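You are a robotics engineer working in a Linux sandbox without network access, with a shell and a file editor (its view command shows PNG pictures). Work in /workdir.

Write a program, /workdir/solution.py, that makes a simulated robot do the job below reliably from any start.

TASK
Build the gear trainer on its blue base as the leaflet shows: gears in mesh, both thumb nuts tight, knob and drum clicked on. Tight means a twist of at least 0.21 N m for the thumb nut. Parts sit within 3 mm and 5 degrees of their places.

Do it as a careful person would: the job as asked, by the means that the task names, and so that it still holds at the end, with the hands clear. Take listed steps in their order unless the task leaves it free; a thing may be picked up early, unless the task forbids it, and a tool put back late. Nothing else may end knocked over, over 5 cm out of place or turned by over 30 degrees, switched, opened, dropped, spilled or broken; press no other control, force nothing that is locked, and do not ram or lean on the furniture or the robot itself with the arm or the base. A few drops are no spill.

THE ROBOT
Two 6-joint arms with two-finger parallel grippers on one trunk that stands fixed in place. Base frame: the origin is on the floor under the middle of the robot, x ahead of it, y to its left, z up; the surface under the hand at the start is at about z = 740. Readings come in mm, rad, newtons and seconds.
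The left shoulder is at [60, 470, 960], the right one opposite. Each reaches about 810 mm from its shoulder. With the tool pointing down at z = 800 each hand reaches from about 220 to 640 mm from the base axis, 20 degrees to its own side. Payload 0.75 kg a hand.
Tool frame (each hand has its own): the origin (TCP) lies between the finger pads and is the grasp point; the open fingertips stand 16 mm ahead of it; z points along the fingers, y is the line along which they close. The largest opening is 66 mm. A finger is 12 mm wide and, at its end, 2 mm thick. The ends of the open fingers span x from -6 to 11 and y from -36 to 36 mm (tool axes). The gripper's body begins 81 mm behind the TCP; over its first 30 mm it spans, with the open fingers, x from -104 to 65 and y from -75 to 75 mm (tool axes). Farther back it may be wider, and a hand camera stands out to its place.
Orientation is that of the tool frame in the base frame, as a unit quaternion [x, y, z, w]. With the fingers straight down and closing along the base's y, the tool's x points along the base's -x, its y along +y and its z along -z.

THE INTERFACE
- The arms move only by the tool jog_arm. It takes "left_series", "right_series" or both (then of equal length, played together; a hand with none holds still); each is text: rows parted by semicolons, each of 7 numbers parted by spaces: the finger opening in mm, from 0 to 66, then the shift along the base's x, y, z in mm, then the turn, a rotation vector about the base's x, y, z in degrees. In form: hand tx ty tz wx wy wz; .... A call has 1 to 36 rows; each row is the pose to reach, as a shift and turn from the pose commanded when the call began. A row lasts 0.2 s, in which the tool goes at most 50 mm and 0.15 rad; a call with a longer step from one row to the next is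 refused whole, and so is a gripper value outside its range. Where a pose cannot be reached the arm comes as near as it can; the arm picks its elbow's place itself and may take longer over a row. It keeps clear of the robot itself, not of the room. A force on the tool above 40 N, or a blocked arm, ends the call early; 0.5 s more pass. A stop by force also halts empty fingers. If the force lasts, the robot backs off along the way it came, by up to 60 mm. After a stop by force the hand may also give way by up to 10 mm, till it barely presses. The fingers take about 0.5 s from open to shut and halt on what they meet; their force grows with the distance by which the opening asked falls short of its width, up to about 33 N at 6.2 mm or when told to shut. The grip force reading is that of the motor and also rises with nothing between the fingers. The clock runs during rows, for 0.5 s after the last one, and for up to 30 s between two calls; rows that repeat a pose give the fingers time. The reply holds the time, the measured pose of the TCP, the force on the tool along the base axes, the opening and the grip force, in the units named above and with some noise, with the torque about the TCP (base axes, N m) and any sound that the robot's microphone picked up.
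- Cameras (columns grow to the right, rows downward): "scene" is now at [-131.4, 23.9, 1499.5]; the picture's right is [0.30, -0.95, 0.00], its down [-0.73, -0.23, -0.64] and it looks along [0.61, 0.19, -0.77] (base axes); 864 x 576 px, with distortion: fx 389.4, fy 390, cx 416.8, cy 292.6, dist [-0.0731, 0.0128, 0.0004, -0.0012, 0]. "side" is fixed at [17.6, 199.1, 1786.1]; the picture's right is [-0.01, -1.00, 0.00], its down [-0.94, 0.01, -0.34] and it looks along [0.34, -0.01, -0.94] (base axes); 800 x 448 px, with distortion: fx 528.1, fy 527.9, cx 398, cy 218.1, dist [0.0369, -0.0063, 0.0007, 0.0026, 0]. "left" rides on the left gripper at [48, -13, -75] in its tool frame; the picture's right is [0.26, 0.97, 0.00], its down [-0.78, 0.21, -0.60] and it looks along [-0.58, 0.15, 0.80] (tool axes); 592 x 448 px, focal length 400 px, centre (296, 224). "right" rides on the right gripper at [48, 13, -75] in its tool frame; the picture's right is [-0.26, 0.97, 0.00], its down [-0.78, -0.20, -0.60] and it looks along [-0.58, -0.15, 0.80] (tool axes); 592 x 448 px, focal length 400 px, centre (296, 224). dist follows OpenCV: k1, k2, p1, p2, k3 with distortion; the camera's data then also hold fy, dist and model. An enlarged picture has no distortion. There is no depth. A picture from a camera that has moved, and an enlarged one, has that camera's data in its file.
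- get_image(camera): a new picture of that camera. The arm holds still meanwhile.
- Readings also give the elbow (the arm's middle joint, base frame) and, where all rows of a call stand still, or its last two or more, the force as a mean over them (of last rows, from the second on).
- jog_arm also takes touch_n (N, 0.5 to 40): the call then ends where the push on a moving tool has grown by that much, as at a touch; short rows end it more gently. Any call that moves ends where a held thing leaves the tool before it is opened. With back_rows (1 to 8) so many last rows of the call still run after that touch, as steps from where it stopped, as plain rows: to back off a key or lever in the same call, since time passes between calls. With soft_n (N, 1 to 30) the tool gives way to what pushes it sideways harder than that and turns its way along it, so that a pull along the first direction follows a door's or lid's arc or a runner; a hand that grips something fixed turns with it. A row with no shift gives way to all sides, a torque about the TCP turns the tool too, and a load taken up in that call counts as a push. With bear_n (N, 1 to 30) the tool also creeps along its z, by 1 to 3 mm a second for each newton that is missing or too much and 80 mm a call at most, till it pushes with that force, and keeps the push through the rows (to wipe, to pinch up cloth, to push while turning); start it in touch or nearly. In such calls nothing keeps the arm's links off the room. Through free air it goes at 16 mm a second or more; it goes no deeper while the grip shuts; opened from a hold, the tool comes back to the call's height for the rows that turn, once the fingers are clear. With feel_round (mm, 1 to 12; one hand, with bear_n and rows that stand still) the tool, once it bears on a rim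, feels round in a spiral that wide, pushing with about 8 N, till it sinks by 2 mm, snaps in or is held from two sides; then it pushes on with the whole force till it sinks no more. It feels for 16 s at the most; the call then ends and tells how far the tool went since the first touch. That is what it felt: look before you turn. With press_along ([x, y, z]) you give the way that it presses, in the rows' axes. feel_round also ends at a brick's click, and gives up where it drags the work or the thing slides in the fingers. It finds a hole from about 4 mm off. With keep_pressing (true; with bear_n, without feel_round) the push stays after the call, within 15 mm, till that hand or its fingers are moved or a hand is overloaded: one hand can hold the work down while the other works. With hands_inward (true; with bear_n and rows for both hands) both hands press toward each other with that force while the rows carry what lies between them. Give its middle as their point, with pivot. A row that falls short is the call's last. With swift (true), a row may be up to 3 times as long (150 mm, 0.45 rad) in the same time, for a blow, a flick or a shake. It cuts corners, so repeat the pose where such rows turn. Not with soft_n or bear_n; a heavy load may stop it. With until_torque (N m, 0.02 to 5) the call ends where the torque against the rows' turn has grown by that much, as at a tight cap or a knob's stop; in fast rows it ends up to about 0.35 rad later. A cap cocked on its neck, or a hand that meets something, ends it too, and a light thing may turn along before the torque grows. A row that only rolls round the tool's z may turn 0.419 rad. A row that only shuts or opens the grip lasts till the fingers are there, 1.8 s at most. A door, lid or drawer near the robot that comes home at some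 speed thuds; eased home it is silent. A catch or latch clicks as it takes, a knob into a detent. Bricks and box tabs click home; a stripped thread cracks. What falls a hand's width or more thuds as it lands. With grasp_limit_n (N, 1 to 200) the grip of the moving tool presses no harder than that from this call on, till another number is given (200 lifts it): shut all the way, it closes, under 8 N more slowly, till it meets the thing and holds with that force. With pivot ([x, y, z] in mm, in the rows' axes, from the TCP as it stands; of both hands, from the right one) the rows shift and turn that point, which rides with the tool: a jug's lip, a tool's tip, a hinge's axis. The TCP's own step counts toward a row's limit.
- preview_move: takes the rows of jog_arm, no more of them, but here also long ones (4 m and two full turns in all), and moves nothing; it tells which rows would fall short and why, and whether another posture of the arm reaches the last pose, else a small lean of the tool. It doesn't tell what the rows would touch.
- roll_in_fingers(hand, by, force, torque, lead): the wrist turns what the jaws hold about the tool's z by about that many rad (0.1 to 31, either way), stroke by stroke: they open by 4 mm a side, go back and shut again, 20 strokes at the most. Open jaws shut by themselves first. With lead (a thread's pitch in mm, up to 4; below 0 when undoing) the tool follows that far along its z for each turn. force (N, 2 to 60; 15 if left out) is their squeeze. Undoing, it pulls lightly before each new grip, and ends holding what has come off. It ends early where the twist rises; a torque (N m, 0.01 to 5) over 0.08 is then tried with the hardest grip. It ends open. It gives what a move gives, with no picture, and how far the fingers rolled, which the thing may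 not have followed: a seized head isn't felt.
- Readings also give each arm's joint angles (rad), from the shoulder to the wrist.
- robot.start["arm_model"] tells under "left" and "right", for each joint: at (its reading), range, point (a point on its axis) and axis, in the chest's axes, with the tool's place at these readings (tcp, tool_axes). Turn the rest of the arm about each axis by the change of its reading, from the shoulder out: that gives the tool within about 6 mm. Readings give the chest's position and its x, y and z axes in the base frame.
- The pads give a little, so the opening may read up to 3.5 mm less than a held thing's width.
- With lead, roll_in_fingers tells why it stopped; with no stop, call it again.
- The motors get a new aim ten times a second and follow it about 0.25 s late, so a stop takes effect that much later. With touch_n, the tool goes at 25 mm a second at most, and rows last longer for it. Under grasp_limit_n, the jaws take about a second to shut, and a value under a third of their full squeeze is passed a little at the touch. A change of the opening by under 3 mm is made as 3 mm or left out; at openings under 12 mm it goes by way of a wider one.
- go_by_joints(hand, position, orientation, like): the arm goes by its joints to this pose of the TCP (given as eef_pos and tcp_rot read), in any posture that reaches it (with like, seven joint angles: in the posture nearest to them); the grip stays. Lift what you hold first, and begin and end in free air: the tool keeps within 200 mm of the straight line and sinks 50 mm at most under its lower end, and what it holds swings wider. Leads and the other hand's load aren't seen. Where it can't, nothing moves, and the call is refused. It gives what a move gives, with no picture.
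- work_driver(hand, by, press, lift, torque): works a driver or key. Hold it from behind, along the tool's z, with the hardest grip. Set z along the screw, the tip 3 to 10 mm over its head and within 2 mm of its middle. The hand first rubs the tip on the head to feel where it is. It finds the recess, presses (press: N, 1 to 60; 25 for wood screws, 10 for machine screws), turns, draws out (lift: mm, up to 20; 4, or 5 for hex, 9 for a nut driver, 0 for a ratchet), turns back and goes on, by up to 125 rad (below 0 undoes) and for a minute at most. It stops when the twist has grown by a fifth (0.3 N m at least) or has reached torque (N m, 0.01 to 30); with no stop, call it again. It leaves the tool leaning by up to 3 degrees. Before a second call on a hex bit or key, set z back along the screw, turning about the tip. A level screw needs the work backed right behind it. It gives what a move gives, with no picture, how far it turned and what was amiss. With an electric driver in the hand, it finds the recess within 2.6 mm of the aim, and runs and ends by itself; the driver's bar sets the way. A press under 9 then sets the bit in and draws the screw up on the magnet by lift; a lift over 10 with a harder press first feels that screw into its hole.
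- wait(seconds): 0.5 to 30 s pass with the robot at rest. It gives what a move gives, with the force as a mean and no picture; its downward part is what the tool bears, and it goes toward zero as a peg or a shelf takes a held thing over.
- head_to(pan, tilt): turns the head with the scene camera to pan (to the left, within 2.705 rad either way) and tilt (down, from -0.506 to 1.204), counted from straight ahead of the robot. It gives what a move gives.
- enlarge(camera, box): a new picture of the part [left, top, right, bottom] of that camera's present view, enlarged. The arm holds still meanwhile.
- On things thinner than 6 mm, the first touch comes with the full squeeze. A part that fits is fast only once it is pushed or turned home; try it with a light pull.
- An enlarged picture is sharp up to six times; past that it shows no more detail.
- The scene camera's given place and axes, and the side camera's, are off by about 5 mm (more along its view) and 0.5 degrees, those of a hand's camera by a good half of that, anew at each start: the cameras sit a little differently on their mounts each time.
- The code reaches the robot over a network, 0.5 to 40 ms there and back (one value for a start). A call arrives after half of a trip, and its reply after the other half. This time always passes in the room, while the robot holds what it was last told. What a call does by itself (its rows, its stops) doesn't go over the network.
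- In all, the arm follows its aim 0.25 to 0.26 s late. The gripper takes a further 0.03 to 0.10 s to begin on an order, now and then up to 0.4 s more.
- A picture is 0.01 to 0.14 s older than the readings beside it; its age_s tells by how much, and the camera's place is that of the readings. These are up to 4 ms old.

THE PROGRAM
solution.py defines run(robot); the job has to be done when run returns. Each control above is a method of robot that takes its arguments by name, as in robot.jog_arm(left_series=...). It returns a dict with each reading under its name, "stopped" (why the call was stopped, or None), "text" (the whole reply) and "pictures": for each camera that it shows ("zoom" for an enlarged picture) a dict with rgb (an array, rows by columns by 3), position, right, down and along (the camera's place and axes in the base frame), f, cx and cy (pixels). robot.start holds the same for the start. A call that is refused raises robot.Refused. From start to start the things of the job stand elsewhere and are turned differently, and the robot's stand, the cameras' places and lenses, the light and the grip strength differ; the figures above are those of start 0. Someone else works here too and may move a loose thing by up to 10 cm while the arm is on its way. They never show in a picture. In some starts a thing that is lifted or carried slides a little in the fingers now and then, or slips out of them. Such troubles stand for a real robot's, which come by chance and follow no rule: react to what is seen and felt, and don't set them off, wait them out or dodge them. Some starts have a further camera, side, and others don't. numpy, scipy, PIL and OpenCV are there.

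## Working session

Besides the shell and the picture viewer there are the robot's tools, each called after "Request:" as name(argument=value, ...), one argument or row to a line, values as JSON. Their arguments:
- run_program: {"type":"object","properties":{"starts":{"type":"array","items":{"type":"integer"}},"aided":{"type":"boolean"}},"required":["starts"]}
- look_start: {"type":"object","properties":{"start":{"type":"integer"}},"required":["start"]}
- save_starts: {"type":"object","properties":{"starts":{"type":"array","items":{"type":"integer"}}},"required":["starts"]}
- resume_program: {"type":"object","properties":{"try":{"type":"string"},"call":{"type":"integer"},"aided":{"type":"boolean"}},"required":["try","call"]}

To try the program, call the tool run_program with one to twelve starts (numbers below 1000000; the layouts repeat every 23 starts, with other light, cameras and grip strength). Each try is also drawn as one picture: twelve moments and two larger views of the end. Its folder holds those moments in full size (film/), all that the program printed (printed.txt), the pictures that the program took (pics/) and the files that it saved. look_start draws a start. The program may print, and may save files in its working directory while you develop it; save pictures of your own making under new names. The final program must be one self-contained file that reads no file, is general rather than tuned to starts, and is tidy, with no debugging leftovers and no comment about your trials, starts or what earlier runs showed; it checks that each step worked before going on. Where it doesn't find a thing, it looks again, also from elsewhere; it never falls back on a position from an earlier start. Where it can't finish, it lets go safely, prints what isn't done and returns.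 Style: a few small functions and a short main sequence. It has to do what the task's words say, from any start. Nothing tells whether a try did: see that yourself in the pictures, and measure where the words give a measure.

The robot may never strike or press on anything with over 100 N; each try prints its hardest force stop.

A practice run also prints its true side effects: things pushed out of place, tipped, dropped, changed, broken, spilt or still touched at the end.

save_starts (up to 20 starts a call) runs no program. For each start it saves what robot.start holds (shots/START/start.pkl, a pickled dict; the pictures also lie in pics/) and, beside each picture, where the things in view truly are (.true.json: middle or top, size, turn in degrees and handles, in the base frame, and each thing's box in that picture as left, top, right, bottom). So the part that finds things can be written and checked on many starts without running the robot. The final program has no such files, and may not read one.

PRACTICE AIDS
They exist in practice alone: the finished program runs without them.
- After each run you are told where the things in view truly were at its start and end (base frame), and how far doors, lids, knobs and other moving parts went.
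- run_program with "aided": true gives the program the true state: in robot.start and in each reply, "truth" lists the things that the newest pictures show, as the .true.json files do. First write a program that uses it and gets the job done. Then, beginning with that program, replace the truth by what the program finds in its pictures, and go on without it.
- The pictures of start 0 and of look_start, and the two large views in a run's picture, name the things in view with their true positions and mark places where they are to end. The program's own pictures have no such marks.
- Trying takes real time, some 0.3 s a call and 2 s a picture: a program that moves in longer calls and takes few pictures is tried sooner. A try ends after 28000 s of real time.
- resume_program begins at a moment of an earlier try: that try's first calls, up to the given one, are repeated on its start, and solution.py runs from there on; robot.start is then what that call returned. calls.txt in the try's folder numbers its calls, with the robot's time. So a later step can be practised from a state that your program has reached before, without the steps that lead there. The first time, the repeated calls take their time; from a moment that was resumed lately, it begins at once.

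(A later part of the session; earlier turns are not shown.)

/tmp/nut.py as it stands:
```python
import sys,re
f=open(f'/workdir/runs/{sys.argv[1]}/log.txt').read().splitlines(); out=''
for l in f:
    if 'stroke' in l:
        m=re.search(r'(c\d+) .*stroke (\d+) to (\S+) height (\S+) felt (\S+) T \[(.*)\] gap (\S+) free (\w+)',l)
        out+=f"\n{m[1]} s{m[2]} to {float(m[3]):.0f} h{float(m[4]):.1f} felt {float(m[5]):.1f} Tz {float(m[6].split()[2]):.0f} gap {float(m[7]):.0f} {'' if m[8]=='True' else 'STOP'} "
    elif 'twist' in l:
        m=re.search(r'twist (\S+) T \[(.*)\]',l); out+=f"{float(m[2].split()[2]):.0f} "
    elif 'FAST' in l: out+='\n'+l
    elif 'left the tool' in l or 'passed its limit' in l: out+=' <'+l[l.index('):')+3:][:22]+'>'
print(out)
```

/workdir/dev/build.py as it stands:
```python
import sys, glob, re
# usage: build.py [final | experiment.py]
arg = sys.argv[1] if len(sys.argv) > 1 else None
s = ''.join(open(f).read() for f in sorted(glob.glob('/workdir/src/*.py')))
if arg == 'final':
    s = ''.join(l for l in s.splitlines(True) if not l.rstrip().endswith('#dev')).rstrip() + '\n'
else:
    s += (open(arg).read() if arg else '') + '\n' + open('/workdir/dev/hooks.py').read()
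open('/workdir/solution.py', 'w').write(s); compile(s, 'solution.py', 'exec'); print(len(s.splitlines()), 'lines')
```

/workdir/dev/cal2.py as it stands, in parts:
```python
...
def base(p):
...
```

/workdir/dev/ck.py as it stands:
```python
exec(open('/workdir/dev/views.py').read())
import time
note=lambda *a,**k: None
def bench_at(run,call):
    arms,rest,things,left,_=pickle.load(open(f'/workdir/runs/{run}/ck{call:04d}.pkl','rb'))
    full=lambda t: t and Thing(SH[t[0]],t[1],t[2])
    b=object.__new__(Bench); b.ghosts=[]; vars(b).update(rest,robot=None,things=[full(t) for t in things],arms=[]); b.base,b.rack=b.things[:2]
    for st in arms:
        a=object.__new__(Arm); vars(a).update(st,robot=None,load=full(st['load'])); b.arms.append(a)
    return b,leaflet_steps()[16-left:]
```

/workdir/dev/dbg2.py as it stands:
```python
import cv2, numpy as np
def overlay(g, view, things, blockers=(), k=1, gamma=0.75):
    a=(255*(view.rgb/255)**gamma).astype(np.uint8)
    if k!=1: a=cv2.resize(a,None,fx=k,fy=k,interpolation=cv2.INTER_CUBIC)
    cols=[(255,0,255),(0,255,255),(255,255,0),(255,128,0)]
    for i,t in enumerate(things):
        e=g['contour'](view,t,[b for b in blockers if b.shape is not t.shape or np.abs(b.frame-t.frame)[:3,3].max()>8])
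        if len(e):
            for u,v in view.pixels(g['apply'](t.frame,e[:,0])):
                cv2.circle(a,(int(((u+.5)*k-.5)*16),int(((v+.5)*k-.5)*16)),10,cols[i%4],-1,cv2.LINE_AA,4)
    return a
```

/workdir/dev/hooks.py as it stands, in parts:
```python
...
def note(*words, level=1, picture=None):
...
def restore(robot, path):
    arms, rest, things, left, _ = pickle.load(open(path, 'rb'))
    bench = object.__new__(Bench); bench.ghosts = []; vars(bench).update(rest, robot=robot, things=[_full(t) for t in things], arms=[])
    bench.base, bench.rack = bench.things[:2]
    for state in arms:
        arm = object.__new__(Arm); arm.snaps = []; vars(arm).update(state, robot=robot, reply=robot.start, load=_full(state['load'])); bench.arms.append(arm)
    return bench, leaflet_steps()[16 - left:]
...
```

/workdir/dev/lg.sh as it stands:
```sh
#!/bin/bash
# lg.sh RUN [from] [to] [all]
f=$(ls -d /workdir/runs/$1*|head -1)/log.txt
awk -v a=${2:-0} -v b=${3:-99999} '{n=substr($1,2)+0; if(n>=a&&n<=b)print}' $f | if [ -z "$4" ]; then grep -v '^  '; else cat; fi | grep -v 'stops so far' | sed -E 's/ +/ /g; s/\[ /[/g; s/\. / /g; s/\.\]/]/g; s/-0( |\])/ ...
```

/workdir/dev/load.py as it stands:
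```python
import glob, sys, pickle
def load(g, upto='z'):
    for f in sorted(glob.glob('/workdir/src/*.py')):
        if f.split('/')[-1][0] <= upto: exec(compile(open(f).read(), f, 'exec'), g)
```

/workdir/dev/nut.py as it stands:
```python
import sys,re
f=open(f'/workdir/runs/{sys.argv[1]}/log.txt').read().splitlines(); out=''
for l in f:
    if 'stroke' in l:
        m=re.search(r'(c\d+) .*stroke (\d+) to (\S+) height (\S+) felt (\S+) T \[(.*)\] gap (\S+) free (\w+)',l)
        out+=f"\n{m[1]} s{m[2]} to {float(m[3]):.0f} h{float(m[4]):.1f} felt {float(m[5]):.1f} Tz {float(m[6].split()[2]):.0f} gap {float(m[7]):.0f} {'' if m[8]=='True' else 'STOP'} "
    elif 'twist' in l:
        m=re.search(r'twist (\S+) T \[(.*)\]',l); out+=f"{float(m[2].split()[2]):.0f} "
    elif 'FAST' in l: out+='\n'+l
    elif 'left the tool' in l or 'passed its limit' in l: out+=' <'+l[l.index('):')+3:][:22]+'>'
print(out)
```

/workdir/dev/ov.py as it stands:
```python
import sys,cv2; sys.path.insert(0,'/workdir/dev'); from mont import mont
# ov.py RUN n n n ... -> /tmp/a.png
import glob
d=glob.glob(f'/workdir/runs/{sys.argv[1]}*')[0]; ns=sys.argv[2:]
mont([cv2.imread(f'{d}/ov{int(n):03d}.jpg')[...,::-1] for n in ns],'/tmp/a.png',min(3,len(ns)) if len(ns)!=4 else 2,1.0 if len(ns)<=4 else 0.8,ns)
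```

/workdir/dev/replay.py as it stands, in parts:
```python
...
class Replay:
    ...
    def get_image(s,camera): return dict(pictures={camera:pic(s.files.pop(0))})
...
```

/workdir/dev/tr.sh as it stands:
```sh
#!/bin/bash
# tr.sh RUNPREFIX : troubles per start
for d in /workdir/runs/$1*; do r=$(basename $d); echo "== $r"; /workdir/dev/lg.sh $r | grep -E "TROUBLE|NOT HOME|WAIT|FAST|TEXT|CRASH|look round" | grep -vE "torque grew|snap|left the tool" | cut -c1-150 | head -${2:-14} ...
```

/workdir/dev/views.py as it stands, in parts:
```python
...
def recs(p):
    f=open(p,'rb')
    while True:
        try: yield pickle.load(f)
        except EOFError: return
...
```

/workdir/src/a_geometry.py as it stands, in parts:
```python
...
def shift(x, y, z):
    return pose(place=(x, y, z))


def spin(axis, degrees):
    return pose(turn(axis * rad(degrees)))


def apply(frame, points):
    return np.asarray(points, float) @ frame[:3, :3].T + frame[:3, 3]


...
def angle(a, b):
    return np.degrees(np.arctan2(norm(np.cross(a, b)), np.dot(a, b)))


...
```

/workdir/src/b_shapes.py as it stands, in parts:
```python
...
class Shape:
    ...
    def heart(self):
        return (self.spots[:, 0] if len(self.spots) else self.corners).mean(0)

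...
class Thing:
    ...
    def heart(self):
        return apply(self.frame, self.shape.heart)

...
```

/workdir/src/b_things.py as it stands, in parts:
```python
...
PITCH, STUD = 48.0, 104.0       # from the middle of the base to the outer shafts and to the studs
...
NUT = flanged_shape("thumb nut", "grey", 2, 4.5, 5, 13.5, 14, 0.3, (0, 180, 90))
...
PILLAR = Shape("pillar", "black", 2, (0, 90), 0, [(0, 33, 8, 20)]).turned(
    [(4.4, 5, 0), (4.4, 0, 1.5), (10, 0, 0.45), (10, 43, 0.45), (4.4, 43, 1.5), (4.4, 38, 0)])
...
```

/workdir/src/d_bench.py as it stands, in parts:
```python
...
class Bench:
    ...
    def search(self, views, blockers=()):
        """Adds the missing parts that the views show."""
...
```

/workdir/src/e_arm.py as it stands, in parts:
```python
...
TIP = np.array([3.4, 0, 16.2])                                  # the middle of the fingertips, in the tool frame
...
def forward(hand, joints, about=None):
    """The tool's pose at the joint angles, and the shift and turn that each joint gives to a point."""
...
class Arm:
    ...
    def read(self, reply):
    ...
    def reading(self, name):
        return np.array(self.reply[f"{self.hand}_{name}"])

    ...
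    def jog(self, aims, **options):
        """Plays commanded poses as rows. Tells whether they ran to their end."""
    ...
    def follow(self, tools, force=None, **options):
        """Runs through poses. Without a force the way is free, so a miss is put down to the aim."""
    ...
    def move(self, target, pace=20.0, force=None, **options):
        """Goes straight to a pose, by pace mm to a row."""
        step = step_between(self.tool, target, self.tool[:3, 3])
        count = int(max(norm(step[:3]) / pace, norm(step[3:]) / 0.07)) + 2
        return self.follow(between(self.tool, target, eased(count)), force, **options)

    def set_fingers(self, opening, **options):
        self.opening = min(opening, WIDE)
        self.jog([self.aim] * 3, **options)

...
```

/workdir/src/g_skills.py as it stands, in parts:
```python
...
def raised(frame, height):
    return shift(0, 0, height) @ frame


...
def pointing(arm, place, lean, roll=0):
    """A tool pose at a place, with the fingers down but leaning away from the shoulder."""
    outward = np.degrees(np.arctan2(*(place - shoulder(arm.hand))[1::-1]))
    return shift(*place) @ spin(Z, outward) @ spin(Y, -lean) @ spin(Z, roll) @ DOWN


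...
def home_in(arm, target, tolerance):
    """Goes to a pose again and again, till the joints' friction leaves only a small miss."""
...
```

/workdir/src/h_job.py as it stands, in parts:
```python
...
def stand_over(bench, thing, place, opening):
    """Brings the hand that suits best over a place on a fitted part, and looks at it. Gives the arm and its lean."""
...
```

```bash
cd /workdir && bash dev/lg.sh 025_start28 | grep -E "bridge" | cut -c1-170 | head -20; echo; bash dev/lg.sh 025_start46 195 250 | grep -vE "CHECKP|sight \w+ base" | cut -c1-170 | tail -32
```

```text
c285 t580 LEG bridge 0 [332.8 6.7 749.9] tilt 0.21 left 3.37 last lean 20.00 slack 18
c290 t600 sight left bridge span 20 rough 0.76 score 0.63 off [0.6 -0.6 0.1 0 0 0.5] [ov089 n290]
c292 t604 sight left bridge span 5 rough 0.01 score 0.01 off [-0.1 0 0 0 0 1.9] [ov090 n292]
c292 t604 TROUBLE the bridge isn't where it was
c295 t614 sight left bridge span 12.78 rough 0.12 score 0.46 off [-0.3 0.1 -8.8 0 0.3 0 ] [ov092 n295]
c295 t614 DONE bridge 0.35 -8.80 0.30

c207 t424 sink aim 40.80 at [0.6 0 42.1 0 -0.1 0.1] F [0 -0.1 3.9]
c208 t426 sink aim 29.80 at [0.8 0.3 30.7 -0.1 -0.3 0.2] F [0.3 -0.6 4.4]
c209 t428 sink aim 18.80 at [0.5 0.5 20 0.1 -0.2 0.2] F [-0.6 1.5 4.6]
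c210 t430 sink aim 7.80 at [0.6 0.2 9 -0.1 -0.1 0.1] F [0 -0.1 3.8]
c211 t432 sink aim -3 at [0.8 0.3 0.5 -0.1 -0.1 0.2] F [-9 8.3 9.2]
c215 t436 sight left pillar span 12.78 rough 0.33 score 0.60 off [-0.2 -0.3 0.5 0.3 -0.4 0 ] [ov074 n215]
c215 t436 DONE pillar 0.36 0.51 0.51
c215 t436 LEG pillar -104.00 [428.3 26.5 768.2] tilt 91.60 left 7.41 last lean -41.60 slack 18
c218 t448 sight left pillar span 20 rough 0.13 score 0.36 off [-0.2 -7.5 -0.3 0.2 0.7 -2.8] [ov075 n218]
c220 t452 sight left pillar span 5.73 rough 0.12 score 0.21 off [0.2 -1.7 -0.7 -0.1 1.1 0.3] [ov076 n220]
c220 t452 TROUBLE the pillar isn't where it was
c220 t452 LEG pillar -104.00 [374.8 45 767.7] tilt 90.32 right 7.83 last lean -30.32 slack 18
c225 t477 sight right pillar span 20 rough 0.06 score 0.24 off [9.1 -0.7 0.6 -0.1 -0.3 -0.2] [ov077 n225]
c225 t477 TROUBLE the pillar isn't where it was
c225 t477 LEG pillar -104.00 [434 307.7 773.7] tilt 86.56 left 10.86 last lean 40.79 slack 18
c230 t500 sight left pillar span 20 rough 0.12 score 0.20 off [9.1 -7.3 -0.2 0.2 0.7 1.7] [ov078 n230]
c230 t500 TROUBLE the pillar isn't where it was
c230 t500 LEG pillar -104.00 [510.2 367.7 772.1] tilt 90.11 left 10.12 last lean 30.11 slack 18
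c232 t508 sight left pillar span 20 rough 0.17 score 0.44 off [-16.6 -1 -0.1 0 -1.8 2 ] [ov079 n232]
c232 t508 TROUBLE the pillar has moved
c232 t508 LEG pillar -104.00 [494.3 366.5 772 ] tilt 88.27 left 9.21 last lean 33.27 slack 18
c233 t511 TEXT left hand out of reach: row 1 (row 1: joint 2 at its end; short by 15.0 mm and 0.017 rad)
c233 t511 TROUBLE the left arm was stopped on its way
c233 t511 LEG pillar -104.00 [494.3 366.5 772 ] tilt 88.27 left 9.21 last lean 33.27 slack 18
c235 t516 sight left pillar span 20 rough 0.19 score 0.42 off [-0.6 0.5 0 0 -0.2 0.4] [ov080 n235]
c236 t517 TEXT left hand out of reach: row 1 (row 1: joint 2 at its end; short by 8.0 mm and 0.035 rad)
c236 t517 TROUBLE the left arm was stopped on its way
c236 t517 LEG pillar -104.00 [493.8 367 771.9] tilt 88.12 left 9.17 last lean 33.12 slack 18
c238 t522 sight left pillar span 20 rough 0.21 score 0.40 off [0.1 0.2 0 0 0.3 0.9] [ov081 n238]
c239 t523 TEXT left hand out of reach: row 1 (row 1: joint 2 at its end; short by 9.0 mm and 0.035 rad)
c239 t523 TROUBLE the left arm was stopped on its way
c242 t531 END real 676.10 cpu 122.49
```

```bash
cd /workdir && python dev/ov.py 025_start46 75 76 77 78 79 80; cp /tmp/a.png /tmp/b.png; python dev/ov.py 025_start28 90 92; bash dev/lg.sh 025_start46 230 240 all | grep move | cut -c1-170
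```

```text
 c231 t508 move left free miss [-12.4 1.6 11.4 -0.7 -2.4 0 ] q [1.1 30.6 -3 -4.7 15.9 1.8] hd [-1 -1 -1 -1 -1 1] F [0.8 0.2 -0.5] gap 38.40 
c232 t508 TROUBLE the pillar has moved
 c233 t511 move left free miss [-2.1 0.9 12.2 -0.4 -5 -1.9] q [-6.7 40.6 -6.3 27.6 49.6 38.9] hd [-1 1 -1 -1 -1 -1] F [4.6 0.1 0.8] gap 38.40 
 c234 t516 move left free miss [-6.9 1.7 5.6 -0.3 -2.9 0.1] q [0.7 36.6 -32.4 5.7 46.2 5.1] hd [-1 1 -1 -1 -1 -1] F [-24.4 3.9 5 ] gap 38.40 
 c236 t517 move left free miss [43 2.8 58.9 -0.2 -2.8 -0.1] q [15.4 -182.2 580.9 -4.3 -348.6 -27.9] hd [1 1 1 -1 -1 -1] F [-24.7 3.6 4.9] gap 38.40 
 c237 t522 move left free miss [-10.1 1.7 -12.6 0 -1 0.4] q [0.3 28.9 -89.2 6.4 78.2 4.9] hd [-1 1 -1 1 -1 1] F [0.7 -0.9 5.1] gap 38.40 
 c239 t523 move left free miss [38.9 3.4 40.9 0.1 -1.2 -0.6] q [13.2 -201.1 548.8 0.9 -327.8 -20.9] hd [1 1 1 1 -1 -1] F [-1.4 0.1 4.9] gap 38.40 
```

View /tmp/b.png

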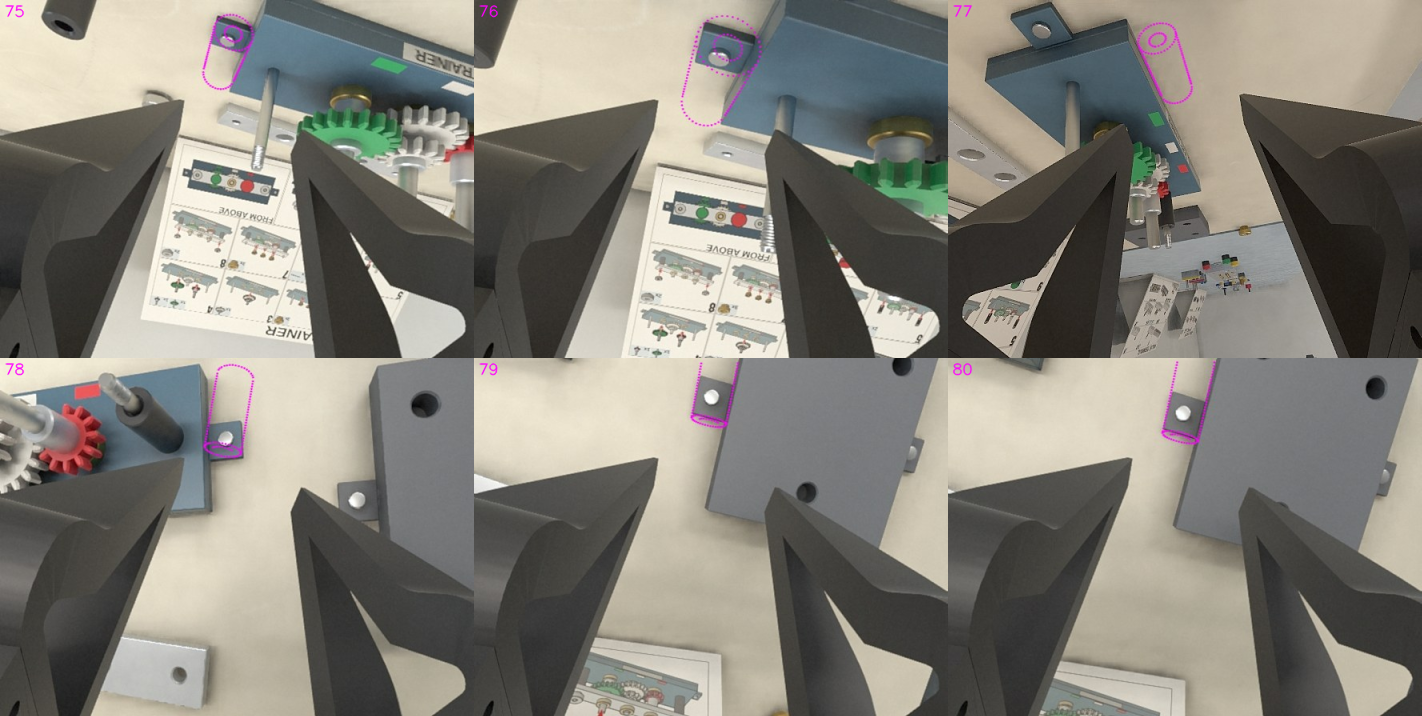

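View /tmp/a.png

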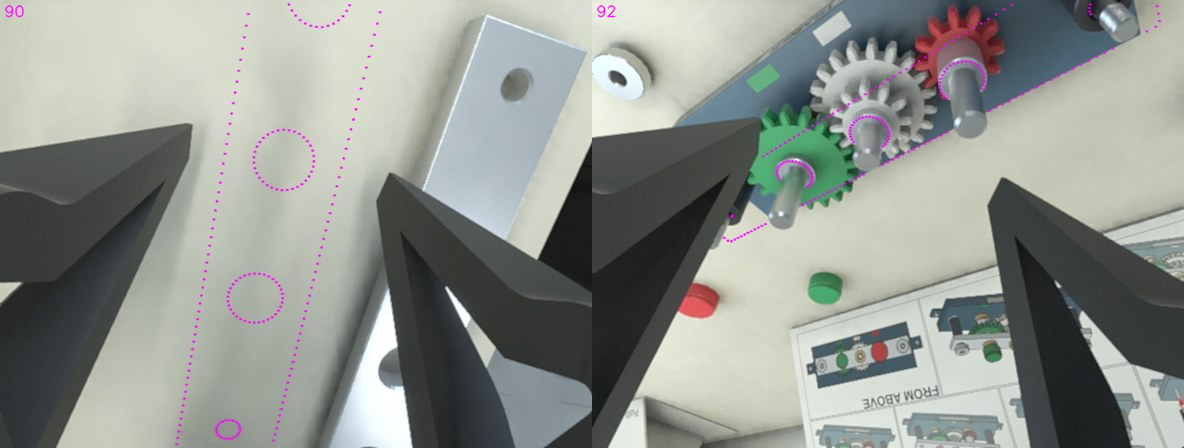

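```bash
cd /workdir && python dev/replay.py 025_start46; bash dev/tr.sh 025_start53 20; bash dev/tr.sh 025_start28;  python dev/nut.py 025_start53 | cut -c1-230 | awk 'length>62 || /FAST/' | head -30
```

```text
025_start46 13s found 16 missing [] offset [-0.5 -3.9  0.1] min score 0.66
== 025_start53
c392 t792 TEXT right hand out of reach: row 9 (row 9: joint 2, 5 at its end; short by 15.0 mm and 0.035 rad)
c392 t792 TROUBLE the right arm was stopped on its way
c395 t797 TEXT right hand out of reach: row 1 (row 1: joint 2 at its end; short by 11.0 mm and 0.087 rad)
c395 t797 TROUBLE the right arm was stopped on its way
c571 t1194 FAST False [0 0 0 0 0 0 0 29 22 22 25 21 23] counted 0.00 seen [0.1 -0.4 1.5]
c571 t1194 TROUBLE the thumb nut isn't fast
c690 t1355 FAST False [27 26 21 24 23 25 21 22 22 0] counted 0.00 seen [-0.1 -0.1 0.9]
c690 t1355 TROUBLE the thumb nut isn't fast
c835 t1544 FAST True [25 29 31 23 21 23 23 22 22 21 21 28] counted 0.00 seen [0.1 -0.5 1.3]
c977 t1873 FAST False [0 0 0 0 0 0 0 28] counted 0.00 seen [-0.2 -0.3 0.6]
c977 t1873 TROUBLE the thumb nut isn't fast
c989 t1892 FAST True [39] counted 0.00 seen [0 -0.1 1 ]
== 025_start28
c67 t154 TROUBLE the bush slipped out of the fingers
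c292 t604 TROUBLE the bridge isn't where it was
c561 t1180 FAST False [0 0 0 0 0 0 23 25 23 25 22 27 31] counted 0.05 seen [0 -0.3 1.7]
c561 t1180 TROUBLE the thumb nut isn't fast
c587 t1220 FAST True [33 37] counted 0.05 seen [-0.1 -0.2 1.3]
c709 t1552 FAST True [0 0 0 0 0 0 0 37] counted 0.00 seen [-0.2 -0.1 0.8]
c493 s0 to 153 h0.2 felt -1.2 Tz 5 gap 26  3 -3 1 6 4 3 6 9 9 9 16 19 
c511 s0 to -69 h0.0 felt -1.5 Tz 29 gap 27  29 26 16 21 15 25 14 17 17 11 14 22 10 13 11 17 22 21 19 24 12 9 14 25 12 17 16 12 16 21 16 23 8 7 17 22 
c571 t1194 FAST False [ 0.  0.  0.  0.  0.  0.  0. 29. 22. 22. 25. 21. 23.] counted 0.00 seen [ 0.1 -0.4  1.5]15 11 17 13 17 15 
c585 s0 to -70 h0.0 felt -2.5 Tz 33 gap 27  27 22 18 17 18 9 17 25 26 12 15 20 17 16 21 9 11 15 23 22 19 9 15 24 5 11 18 6 17 23 11 22 25 5 18 23 15 16 12 15 16 21 13 22 18 7 16 19 11 22 22 13 14 20 10 19 9 13 15 17 
c690 t1355 FAST False [27. 26. 21. 24. 23. 25. 21. 22. 22.  0.] counted 0.00 seen [-0.1 -0.1  0.9]10 22 10 11 17 25 15 14 11 8 12 12 
c716 s0 to -68 h0.0 felt -0.6 Tz 22 gap 27  28 29 28 14 22 15 17 16 11 9 10 14 
c734 s0 to -68 h0.0 felt -0.3 Tz 27 gap 27  31 31 29 20 18 13 22 17 23 11 13 16 13 18 21 12 11 20 13 23 12 14 8 16 19 23 18 15 13 15 22 19 18 15 11 18 18 22 16 22 10 17 16 21 16 17 12 16 16 21 12 8 3 9 16 25 28 17 16 12 
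c835 t1544 FAST True [25. 29. 31. 23. 21. 23. 23. 22. 22. 21. 21. 28.] counted 0.00 seen [ 0.1 -0.5  1.3]
c948 s0 to 155 h0.3 felt 1.4 Tz 4 gap 27  8 3 7 1 4 7 7 6 7 9 9 6 
c977 t1873 FAST False [ 0.  0.  0.  0.  0.  0.  0. 28.] counted 0.00 seen [-0.2 -0.3  0.6]28 39 
c989 t1892 FAST True [39.] counted 0.00 seen [ 0.  -0.1  1. ]
```

```bash
cd /workdir && cat > dev/tau.py <<'EOF'
exec(open('/workdir/dev/views.py').read())
import re
for run in sys.argv[1:]:
    mv=list(recs(f'/workdir/runs/{run}/moves.pkl')); k=-1; out=''; free=[]
    for l in open(f'/workdir/runs/{run}/log.txt'):
        if ' move ' in l[:22]:
            k+=1; z=forward(mv[k][0],mv[k][4])[0][:3,2]
        m=re.search(r'twist (\S+) T \[(.*)\]',l)
        if m: T=np.array(m[2].split(),float); out+=f'{-T@z:.0f} '
        m=re.search(r'(c\d+) .*stroke .* to (\S+) height (\S+) felt (\S+) T \[(.*)\] gap (\S+) free (\w+)',l)
        if m:
            T=np.array(m[5].split(),float)
            if float(m[3])>1 and m[7]=='True': free.append((T[2],-T@z))
            elif float(m[3])<0.6: out+=f'[{-T@z:.0f}{"" if m[7]=="True" else "!"}] '
        if ' move ' in l[:22] and 'gap 4' in l and out[-2:]!='| ': out+='| '
        if 'FAST' in l: print(run,'tilt %.1f'%angle(z,-Z),out[-int(400):],l.split()[3]); out=''
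    free=np.array(free); print('   free',free.mean(0),free.std(0))
EOF
python dev/tau.py 025_start53 025_start28 023_start5 025_start47
```

```text
025_start53 tilt 3.1 | 2 5 7 10 10 4 | [6] [6] 1 -6 -2 3 1 1 | 6 8 8 9 16 18 [27] 27 24 18 20 14 23 | 14 17 16 10 13 24 | 11 14 12 16 21 20 | 20 23 13 7 16 25 | 13 16 15 11 15 19 | 18 25 6 5 15 24 |  False
025_start53 tilt 3.6 | 16 9 18 13 16 13 [34] 26 20 18 17 16 8 | 19 26 27 10 13 22 | 15 14 21 8 9 13 | 21 24 20 7 13 25 | 6 12 16 6 16 21 | 10 22 24 6 17 22 | 15 14 13 15 18 20 | 12 20 18 5 14 17 | 13 23 20 11 12 21 | 11 19 9 12 16 16 [35] |  False
025_start53 tilt 3.3 | 11 21 12 10 16 24 | 14 16 11 10 13 12 [24] 28 28 27 16 21 15 | 18 17 12 11 12 16 [29] 30 30 28 22 17 14 | 21 15 24 13 11 15 | 14 19 22 13 12 18 | 11 21 14 14 9 14 | 17 21 17 13 15 16 | 22 18 17 15 12 19 | 16 21 17 21 9 16 | 17 21 14 15 14 14 | 14 23 14 9 4 9 | 17 26 27 16 16 11 |  True
025_start53 tilt 1.6 | 6 7 8 8 4 7 8 4 3 9 8 5 | 1 6 4 3 4 7 | [10] [3] 7 4 6 2 4 6 | 6 5 7 8 8 5 [6] 12 18 17 19 21 28 |  False
025_start53 tilt 2.0 | 27 38 |  True
   free [4.95 5.13] [3.   2.61]
025_start28 tilt 2.5 | [5] [-21!] -3 15 18 21 16 23 | 13 26 21 19 12 13 | 13 11 23 18 17 12 | 12 22 24 24 19 5 | 16 22 20 17 22 12 | 8 22 27 17 27 16 | 13 27 30 24 26 23 |  False
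025_start28 tilt 3.1 | 16 22 32 33 34 28 | 23 29 31 37 |  True
025_start28 tilt 1.6 | [4] [4] 1 7 3 2 5 2 | 3 10 10 10 6 8 [24] 23 20 31 32 34 36 |  True
   free [3.95 4.03] [3.02 3.01]
023_start5 tilt 2.3 | 7 5 4 5 5 6 | 8 2 2 2 3 4 | [-1!] 3 7 2 9 7 5 [7] 15 24 24 22 25 27 | 20 24 32 28 26 23 | 15 26 26 23 27 16 | 19 25 25 25 16 16 | 12 30 25 24 20 19 |  True
023_start5 tilt 1.4 | 6 5 6 7 5 5 | 2 6 12 3 6 6 | 10 5 2 5 8 9 | 6 5 10 3 1 7 [6] 12 15 21 23 27 30 | 14 20 28 19 20 16 | 13 29 26 28 24 20 |  True
   free [4.51 4.82] [2.57 2.84]
025_start47 tilt 3.6 | [1] [10] 11 16 18 25 22 33 | 20 38 |  True
025_start47 tilt 1.3 | 5 2 7 6 8 8 | 8 4 3 9 4 6 10 5 8 4 1 3 6 2 3 5 7 4 | 4 3 4 2 12 1 [9] [-6!] 10 1 9 5 5 12 [18] 18 24 24 27 32 40 |  True
   free [3.74 3.19] [3.14 3.36]
```

```bash
cd /workdir && ls runs/025_start53/ck* | tail -8 | xargs -n1 basename | tr '\n' ' '; cat > /tmp/exp.py <<'EOF'
def run(robot):
    bench, todo = restore(robot, '/workdir/runs/025_start53/ck0571.pkl')
    home = bench.base.frame @ shift(0, STUD, 71)
    bench.things = [t for t in bench.things if t.loose or t.shape is not NUT]
    nut = Thing(NUT, home); bench.things.append(nut)
    arm, lean = stand_over(bench, nut, apply(nut.frame, 4.5 * Z), 42)
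    def at(roll, rise, dx=0): return pointing(arm, apply(home, (4.5 + rise) * Z), lean, -roll) @ shift(*-TIP) @ shift(dx, 0, 0)
    def truth():
        r = robot.get_image(camera='scene')
        ts = [t for t in r['truth'] if 'nut' in str(t.get('name', t))] if isinstance(r['truth'], list) else r['truth']
        return ts
    note('TRUTH', str(truth())[:900])
    def ang():
        for t in truth():
            if t['middle'][2] > 800: return t[[k for k in t if 'turn' in k][0]]
    def steps(n, deg, rows=3):
        for _ in range(n):
            arm.jog([arm.aim @ spin(Z, deg)] * rows)
            note('X', 'roll', arm.roll, 'T', arm.reading('ft_torque')[2] * 100, 'nut', ang(), 'gap', arm.gap, 'F', arm.reading('contact_force'))
    arm.follow([at(roll, 5) for roll in np.linspace(arm.roll, 0, 20)])
    home_in(arm, at(0, 0), 1.6); arm.set_fingers(0); note('GRIP', arm.reading('gripper_force'))
    steps(14, -1.3); steps(8, -5); steps(8, 5); steps(26, 1.3)
    arm.set_fingers(42); arm.move(raised(arm.tool, 20), 8)
EOF
python dev/build.py /tmp/exp.py
```

```text
ck0392.pkl ck0395.pkl ck0571.pkl ck0690.pkl ck0835.pkl ck0977.pkl ck0989.pkl ck1027.pkl 1830 lines
```

Request:
resume_program(
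  try="025_start53",
  call=571,
  aided=true,
)

```text
start 53: the program ran to its end; ended at 1211 s after 9 calls; force stops 0; side effects: gt nut is still touched; picture: runs/026_start53/film.png
truly, at the start (base frame, mm): brass bush middle [474.0, 188.0, 748.0], turned 130.0 degrees; brass bush middle [335.0, 289.0, 748.0], turned -106.0 degrees; brass bush middle [643.0, 113.0, 748.0], turned 129.0 degrees; brass bush middle [451.0, 411.0, 748.0], turned 57.0 degrees; brass bush middle [710.0, 336.0, 748.0], turned 174.0 degrees; brass bush middle [332.0, 379.0, 748.0], turned 29.0 degrees; red gear shaft middle [577.0, 95.0, 782.0], turned -50.0 degrees; white gear shaft middle [378.0, 161.0, 776.0], turned 65.0 degrees; green gear shaft middle [457.0, 269.0, 782.0], turned 93.0 degrees; bearing bridge middle [339.0, -22.0, 745.0], turned -121.0 degrees; spacer pillar middle [633.0, 21.0, 762.0], turned -173.0 degrees; spacer pillar middle [408.0, -409.0, 762.0], turned 154.0 degrees; thumb nut middle [421.0, -330.0, 747.0], turned -20.0 degrees; thumb nut middle [473.0, -315.0, 747.0], turned -17.0 degrees; hand knob middle [623.0, -145.0, 748.0], turned -31.0 degrees; output drum middle [561.0, -321.0, 748.0], turned 23.0 degrees
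truly, at the end (base frame, mm): brass bush middle [497.0, 10.0, 757.0], turned 87.0 degrees; brass bush middle [497.0, 10.0, 811.0], turned 21.0 degrees; brass bush middle [497.0, -38.0, 811.0], turned 105.0 degrees; brass bush middle [497.0, 58.0, 757.0], turned 117.0 degrees; brass bush middle [497.0, 58.0, 811.0], turned 165.0 degrees; brass bush middle [497.0, -38.0, 757.0], turned -163.0 degrees; red gear shaft middle [497.0, 58.0, 792.0], turned -57.0 degrees; white gear shaft middle [497.0, 10.0, 786.0], turned 105.0 degrees; green gear shaft middle [497.0, -38.0, 792.0], turned -81.0 degrees; bearing bridge middle [497.0, 10.0, 806.0], turned -90.0 degrees; spacer pillar middle [497.0, -94.0, 780.0], turned 118.0 degrees; spacer pillar middle [497.0, 114.0, 780.0], turned -119.0 degrees; thumb nut middle [497.0, 114.0, 818.0], turned 153.0 degrees; thumb nut middle [473.0, -315.0, 747.0], turned -17.0 degrees; hand knob middle [623.0, -145.0, 748.0], turned -31.0 degrees; output drum middle [561.0, -321.0, 748.0], turned 23.0 degrees
CRASH
```

```bash
cd /workdir && tail -n 14 runs/026_start53/log.txt | cut -c1-700 | grep -vE "^  c"
```

```text
    try: _run(Counting(robot))
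         ~~~~^^^^^^^^^^^^^^^^^
  File "solution.py", line 1769, in run
    steps(14, -1.3); steps(8, -5); steps(8, 5); steps(26, 1.3)
    ~~~~~^^^^^^^^^^
  File "solution.py", line 1766, in steps
    note('X', 'roll', arm.roll, 'T', arm.reading('ft_torque')[2] * 100, 'nut', ang(), 'gap', arm.gap, 'F', arm.reading('contact_force'))
                                                                               ~~~^^
  File "solution.py", line 1762, in ang
    if t['middle'][2] > 800: return t[[k for k in t if 'turn' in k][0]]
       ~^^^^^^^^^^
KeyError: 'middle'

c9 t1211 END real 1286.75 cpu 1.65
```

```bash
cd /workdir && grep -E "TRUTH|GRIP" runs/026_start53/log.txt | cut -c1-700
```

```text
c4 t1202 TRUTH [{'name': 'thumb nut', 'centre': [497.0, 114.0, 818.0], 'size': [28.0, 28.0, 14.0], 'yaw': 153.0, 'tilt': 0, 'foot_top_z': [811.0, 825.0]}, {'name': 'thumb nut', 'centre': [473.0, -315.0, 747.0], 'size': [28.0, 28.0, 14.0], 'yaw': -17.0, 'tilt': 0, 'foot_top_z': [740.0, 754.0]}]
c7 t1210 GRIP 32.90
```

```bash
cd /workdir && sed -i "s/if t\['middle'\]\[2\] > 800: return .*/if t['centre'][2] > 800: return t['yaw']/" /tmp/exp.py && python dev/build.py /tmp/exp.py
```

```text
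1830 lines
```

Request:
resume_program(
  try="025_start53",
  call=571,
  aided=true,
)

```text
start 53: the program ran to its end; ended at 1277 s after 121 calls; force stops 0; side effects: none; picture: runs/027_start53/film.png
truly, at the start (base frame, mm): brass bush middle [474.0, 188.0, 748.0], turned 130.0 degrees; brass bush middle [335.0, 289.0, 748.0], turned -106.0 degrees; brass bush middle [643.0, 113.0, 748.0], turned 129.0 degrees; brass bush middle [451.0, 411.0, 748.0], turned 57.0 degrees; brass bush middle [710.0, 336.0, 748.0], turned 174.0 degrees; brass bush middle [332.0, 379.0, 748.0], turned 29.0 degrees; red gear shaft middle [577.0, 95.0, 782.0], turned -50.0 degrees; white gear shaft middle [378.0, 161.0, 776.0], turned 65.0 degrees; green gear shaft middle [457.0, 269.0, 782.0], turned 93.0 degrees; bearing bridge middle [339.0, -22.0, 745.0], turned -121.0 degrees; spacer pillar middle [633.0, 21.0, 762.0], turned -173.0 degrees; spacer pillar middle [408.0, -409.0, 762.0], turned 154.0 degrees; thumb nut middle [421.0, -330.0, 747.0], turned -20.0 degrees; thumb nut middle [473.0, -315.0, 747.0], turned -17.0 degrees; hand knob middle [623.0, -145.0, 748.0], turned -31.0 degrees; output drum middle [561.0, -321.0, 748.0], turned 23.0 degrees
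truly, at the end (base frame, mm): brass bush middle [497.0, 10.0, 811.0], turned 21.0 degrees; brass bush middle [497.0, -38.0, 811.0], turned 105.0 degrees; brass bush middle [497.0, 58.0, 757.0], turned 117.0 degrees; brass bush middle [497.0, 58.0, 811.0], turned 165.0 degrees; red gear shaft middle [497.0, 58.0, 792.0], turned -57.0 degrees; white gear shaft middle [497.0, 10.0, 786.0], turned 105.0 degrees; green gear shaft middle [497.0, -38.0, 792.0], turned -81.0 degrees; bearing bridge middle [497.0, 10.0, 806.0], turned -90.0 degrees; spacer pillar middle [497.0, -94.0, 780.0], turned 118.0 degrees; spacer pillar middle [497.0, 114.0, 780.0], turned -120.0 degrees; thumb nut middle [497.0, 114.0, 818.0], turned 153.0 degrees; thumb nut middle [473.0, -315.0, 747.0], turned -17.0 degrees; hand knob middle [623.0, -145.0, 748.0], turned -31.0 degrees; output drum middle [561.0, -321.0, 748.0], turned 23.0 degrees; red lead middle [359.0, -590.0, 743.0]; leaflet middle [783.0, 41.0, 873.0], turned -89.0 degrees
```

```bash
cd /workdir && grep " X " runs/027_start53/log.txt | awk '{printf "%.1f/T%.0f/n%s  ", $5,$7,$9} NR==14||NR==22||NR==30{print ""}'
```

```text
-0.5/T-17/n153.00  -0.6/T-33/n153.00  -1.1/T-48/n153.00  -2.5/T-45/n154.00  -4.0/T-44/n155.00  -5.8/T-39/n157.00  -7.2/T-34/n159.00  -8.5/T-32/n160.00  -10.6/T-18/n162.00  -12.0/T-20/n164.00  -13.8/T-16/n165.00  -15.1/T-10/n167.00  -16.7/T-2/n168.00  -18.2/T-12/n170.00  
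-23.1/T-3/n175.00  -28.3/T-11/n-180.00  -32.9/T-13/n-175.00  -38.1/T-5/n-170.00  -43.0/T-9/n-165.00  -48.3/T-9/n-160.00  -53.4/T-6/n-155.00  -58.5/T-13/n-150.00  
-54.1/T6/n-154.00  -49.1/T4/n-159.00  -43.7/T-1/n-164.00  -39.1/T2/n-168.00  -33.8/T1/n-174.00  -29.1/T3/n-178.00  -23.7/T4/n176.00  -18.9/T0/n171.00  
-17.9/T6/n170.00  -16.3/T4/n169.00  -15.3/T10/n168.00  -14.2/T10/n167.00  -13.3/T7/n166.00  -11.8/T16/n165.00  -10.6/T19/n164.00  -9.6/T21/n163.00  -8.4/T23/n162.00  -7.1/T26/n161.00  -5.8/T32/n161.00  -5.0/T29/n160.00  -3.8/T36/n159.00  -2.6/T36/n159.00  -1.6/T39/n158.00  -0.4/T40/n157.00  0.7/T45/n156.00  2.0/T48/n156.00  2.9/T53/n155.00  4.1/T53/n155.00  5.5/T53/n154.00  6.4/T55/n153.00  8.4/T51/n153.00  9.7/T47/n153.00  11.4/T42/n153.00  12.5/T42/n153.00  
```

```bash
cd /workdir && python - <<'EOF'
exec(open('/workdir/dev/ck.py').read())
last=None
for p in sorted(glob.glob('/workdir/runs/025_start46/ck*.pkl')):
    b,todo=bench_at('025_start46',int(p[-8:-4])); s=str([(t.heart.round().tolist(),round(t.tilt)) for t in b.things if t.shape is PILLAR])
    if s!=last: print(p[-8:-4],s)
    last=s
EOF
bash dev/lg.sh 025_start46 0 130 | grep -E "TROUBLE|white|look|WAIT" | cut -c1-150; cat dev/replay.py
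```

```text
0033 [([423.0, -63.0, 761.0], 0), ([483.0, -106.0, 761.0], 0)]
0182 [([483.0, -106.0, 761.0], 0), ([428.0, 27.0, 768.0], 92)]
0215 [([428.0, 27.0, 768.0], 92), ([447.0, 260.0, 780.0], 0)]
0220 [([447.0, 260.0, 780.0], 0), ([375.0, 45.0, 768.0], 90)]
0225 [([447.0, 260.0, 780.0], 0), ([434.0, 308.0, 774.0], 87)]
0230 [([447.0, 260.0, 780.0], 0), ([510.0, 368.0, 772.0], 90)]
0232 [([447.0, 260.0, 780.0], 0), ([494.0, 367.0, 772.0], 88)]
c99 t207 LEG white gear 0 [335.1 296.1 769.5] tilt 0.13 left 0.00 last lean -0.13 slack 18
c101 t217 sight left white gear span 20 rough 0.16 score 0.53 off [0.8 0.2 0.1 0 0 0 ] [ov037 n101]
c103 t220 sight left white gear span 5 rough 0.01 score 0.01 off [-0.1 0 0 0 0 -0.1] [ov038 n103]
c103 t220 TROUBLE the white gear isn't where it was
c105 t230 sight left white gear span 12.77 rough 0.03 score 0.05 off [0 0.1 0.1 -0.1 -0.1 -1.8] [ov040 n105]
c113 t239 LEG white gear 0 [330.3 399.9 767.4] tilt 35.56 left 0.78 last lean 25.56 slack 18
c116 t253 sight left white gear span 20 rough 0.33 score 0.61 off [0.8 0.9 -0.1 0.5 -0.1 -0.1] [ov041 n116]
c118 t257 sight left white gear span 6.27 rough 0.40 score 0.57 off [0.6 0.2 0.2 0.1 0 -0.2] [ov042 n118]
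c123 t264 gripped white gear gap 10.80 force 33.00 in tool [13.1 0.2 69.1] planned [14.1 0 69 ]
c125 t268 load left white gear first 0.55 score 0.55 off (tool) [0.1 0 0 0 -0.1 -0.1] [ov044 n125]
c127 t270 load left white gear first 0.56 score 0.56 off (tool) [0 0 0 0 -0.1 0 ] [ov046 n127]
"""Replays the survey of a run from its saved pictures: python dev/replay.py RUNPREFIX..."""
exec(open('/workdir/dev/views.py').read())
import time, os
def pic(path):
    j=json.load(open(path[:-3]+'json')); j=j.get('camera',j) if isinstance(j.get('camera'),dict) else j
    return dict({k:(np.array(v) if isinstance(v,list) else v) for k,v in j.items()},rgb=np.array(Image.open(path).convert('RGB')))
class Replay:
    def __init__(s,run):
        s.files=sorted((p for p in glob.glob(f'{run}/pics/*.png') if '/000_' not in p),key=lambda p:int(p.split('/')[-1].split('_')[0]))
    def get_image(s,camera): return dict(pictures={camera:pic(s.files.pop(0))})
    def enlarge(s,camera,box): return dict(pictures={'zoom':pic(s.files.pop(0))})
def truth(n):
    th={}
    for c in ('scene','side','left','right'):
        try:
            for t in json.load(open(f'/workdir/shots/{n}/pics/000_{c}.true.json'))['things']: th[(t['name'],tuple(t['centre']))]=t
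        except FileNotFoundError: pass
    return list(th.values())
def centre(t): c=t.shape.corners; return apply(t.frame,(c.min(0)+c.max(0))/2)
def check(run):
    n=int(run.split('start')[1]); t0=time.time(); b=Bench(Replay(run),[]); b.find_fixtures(); b.survey(); T=truth(n%23); E=[]
    for t in b.loose():
        c=[u for u in T if t.shape.name in u['name']]; u=min(c,key=lambda u:norm(centre(t)-u['centre'])) if c else dict(centre=centre(t),tilt=0); E.append((t,centre(t)-u['centre'],u['tilt']))
    m=np.median([e[1] for e in E],0)
    print(run[14:],f'{time.time()-t0:.0f}s found',len(E),'missing',[s.name for s in PARTS if b.missing(s)],'offset',m.round(1),'min score',round(min(t.score for t in b.loose()),2),flush=True)
    for t,e,tl in E:
        if norm(e-m)>5 or abs(t.tilt-tl)>5 or t.score<.45: print('    ',t.shape.name,centre(t).round(),(e-m).round(1),round(t.tilt),tl,round(t.score,2))
    return b
if __name__=='__main__' and len(sys.argv)>1:
    for p in sys.argv[1:]:
        for run in sorted(glob.glob(f'/workdir/runs/{p}*')): check(run)
```

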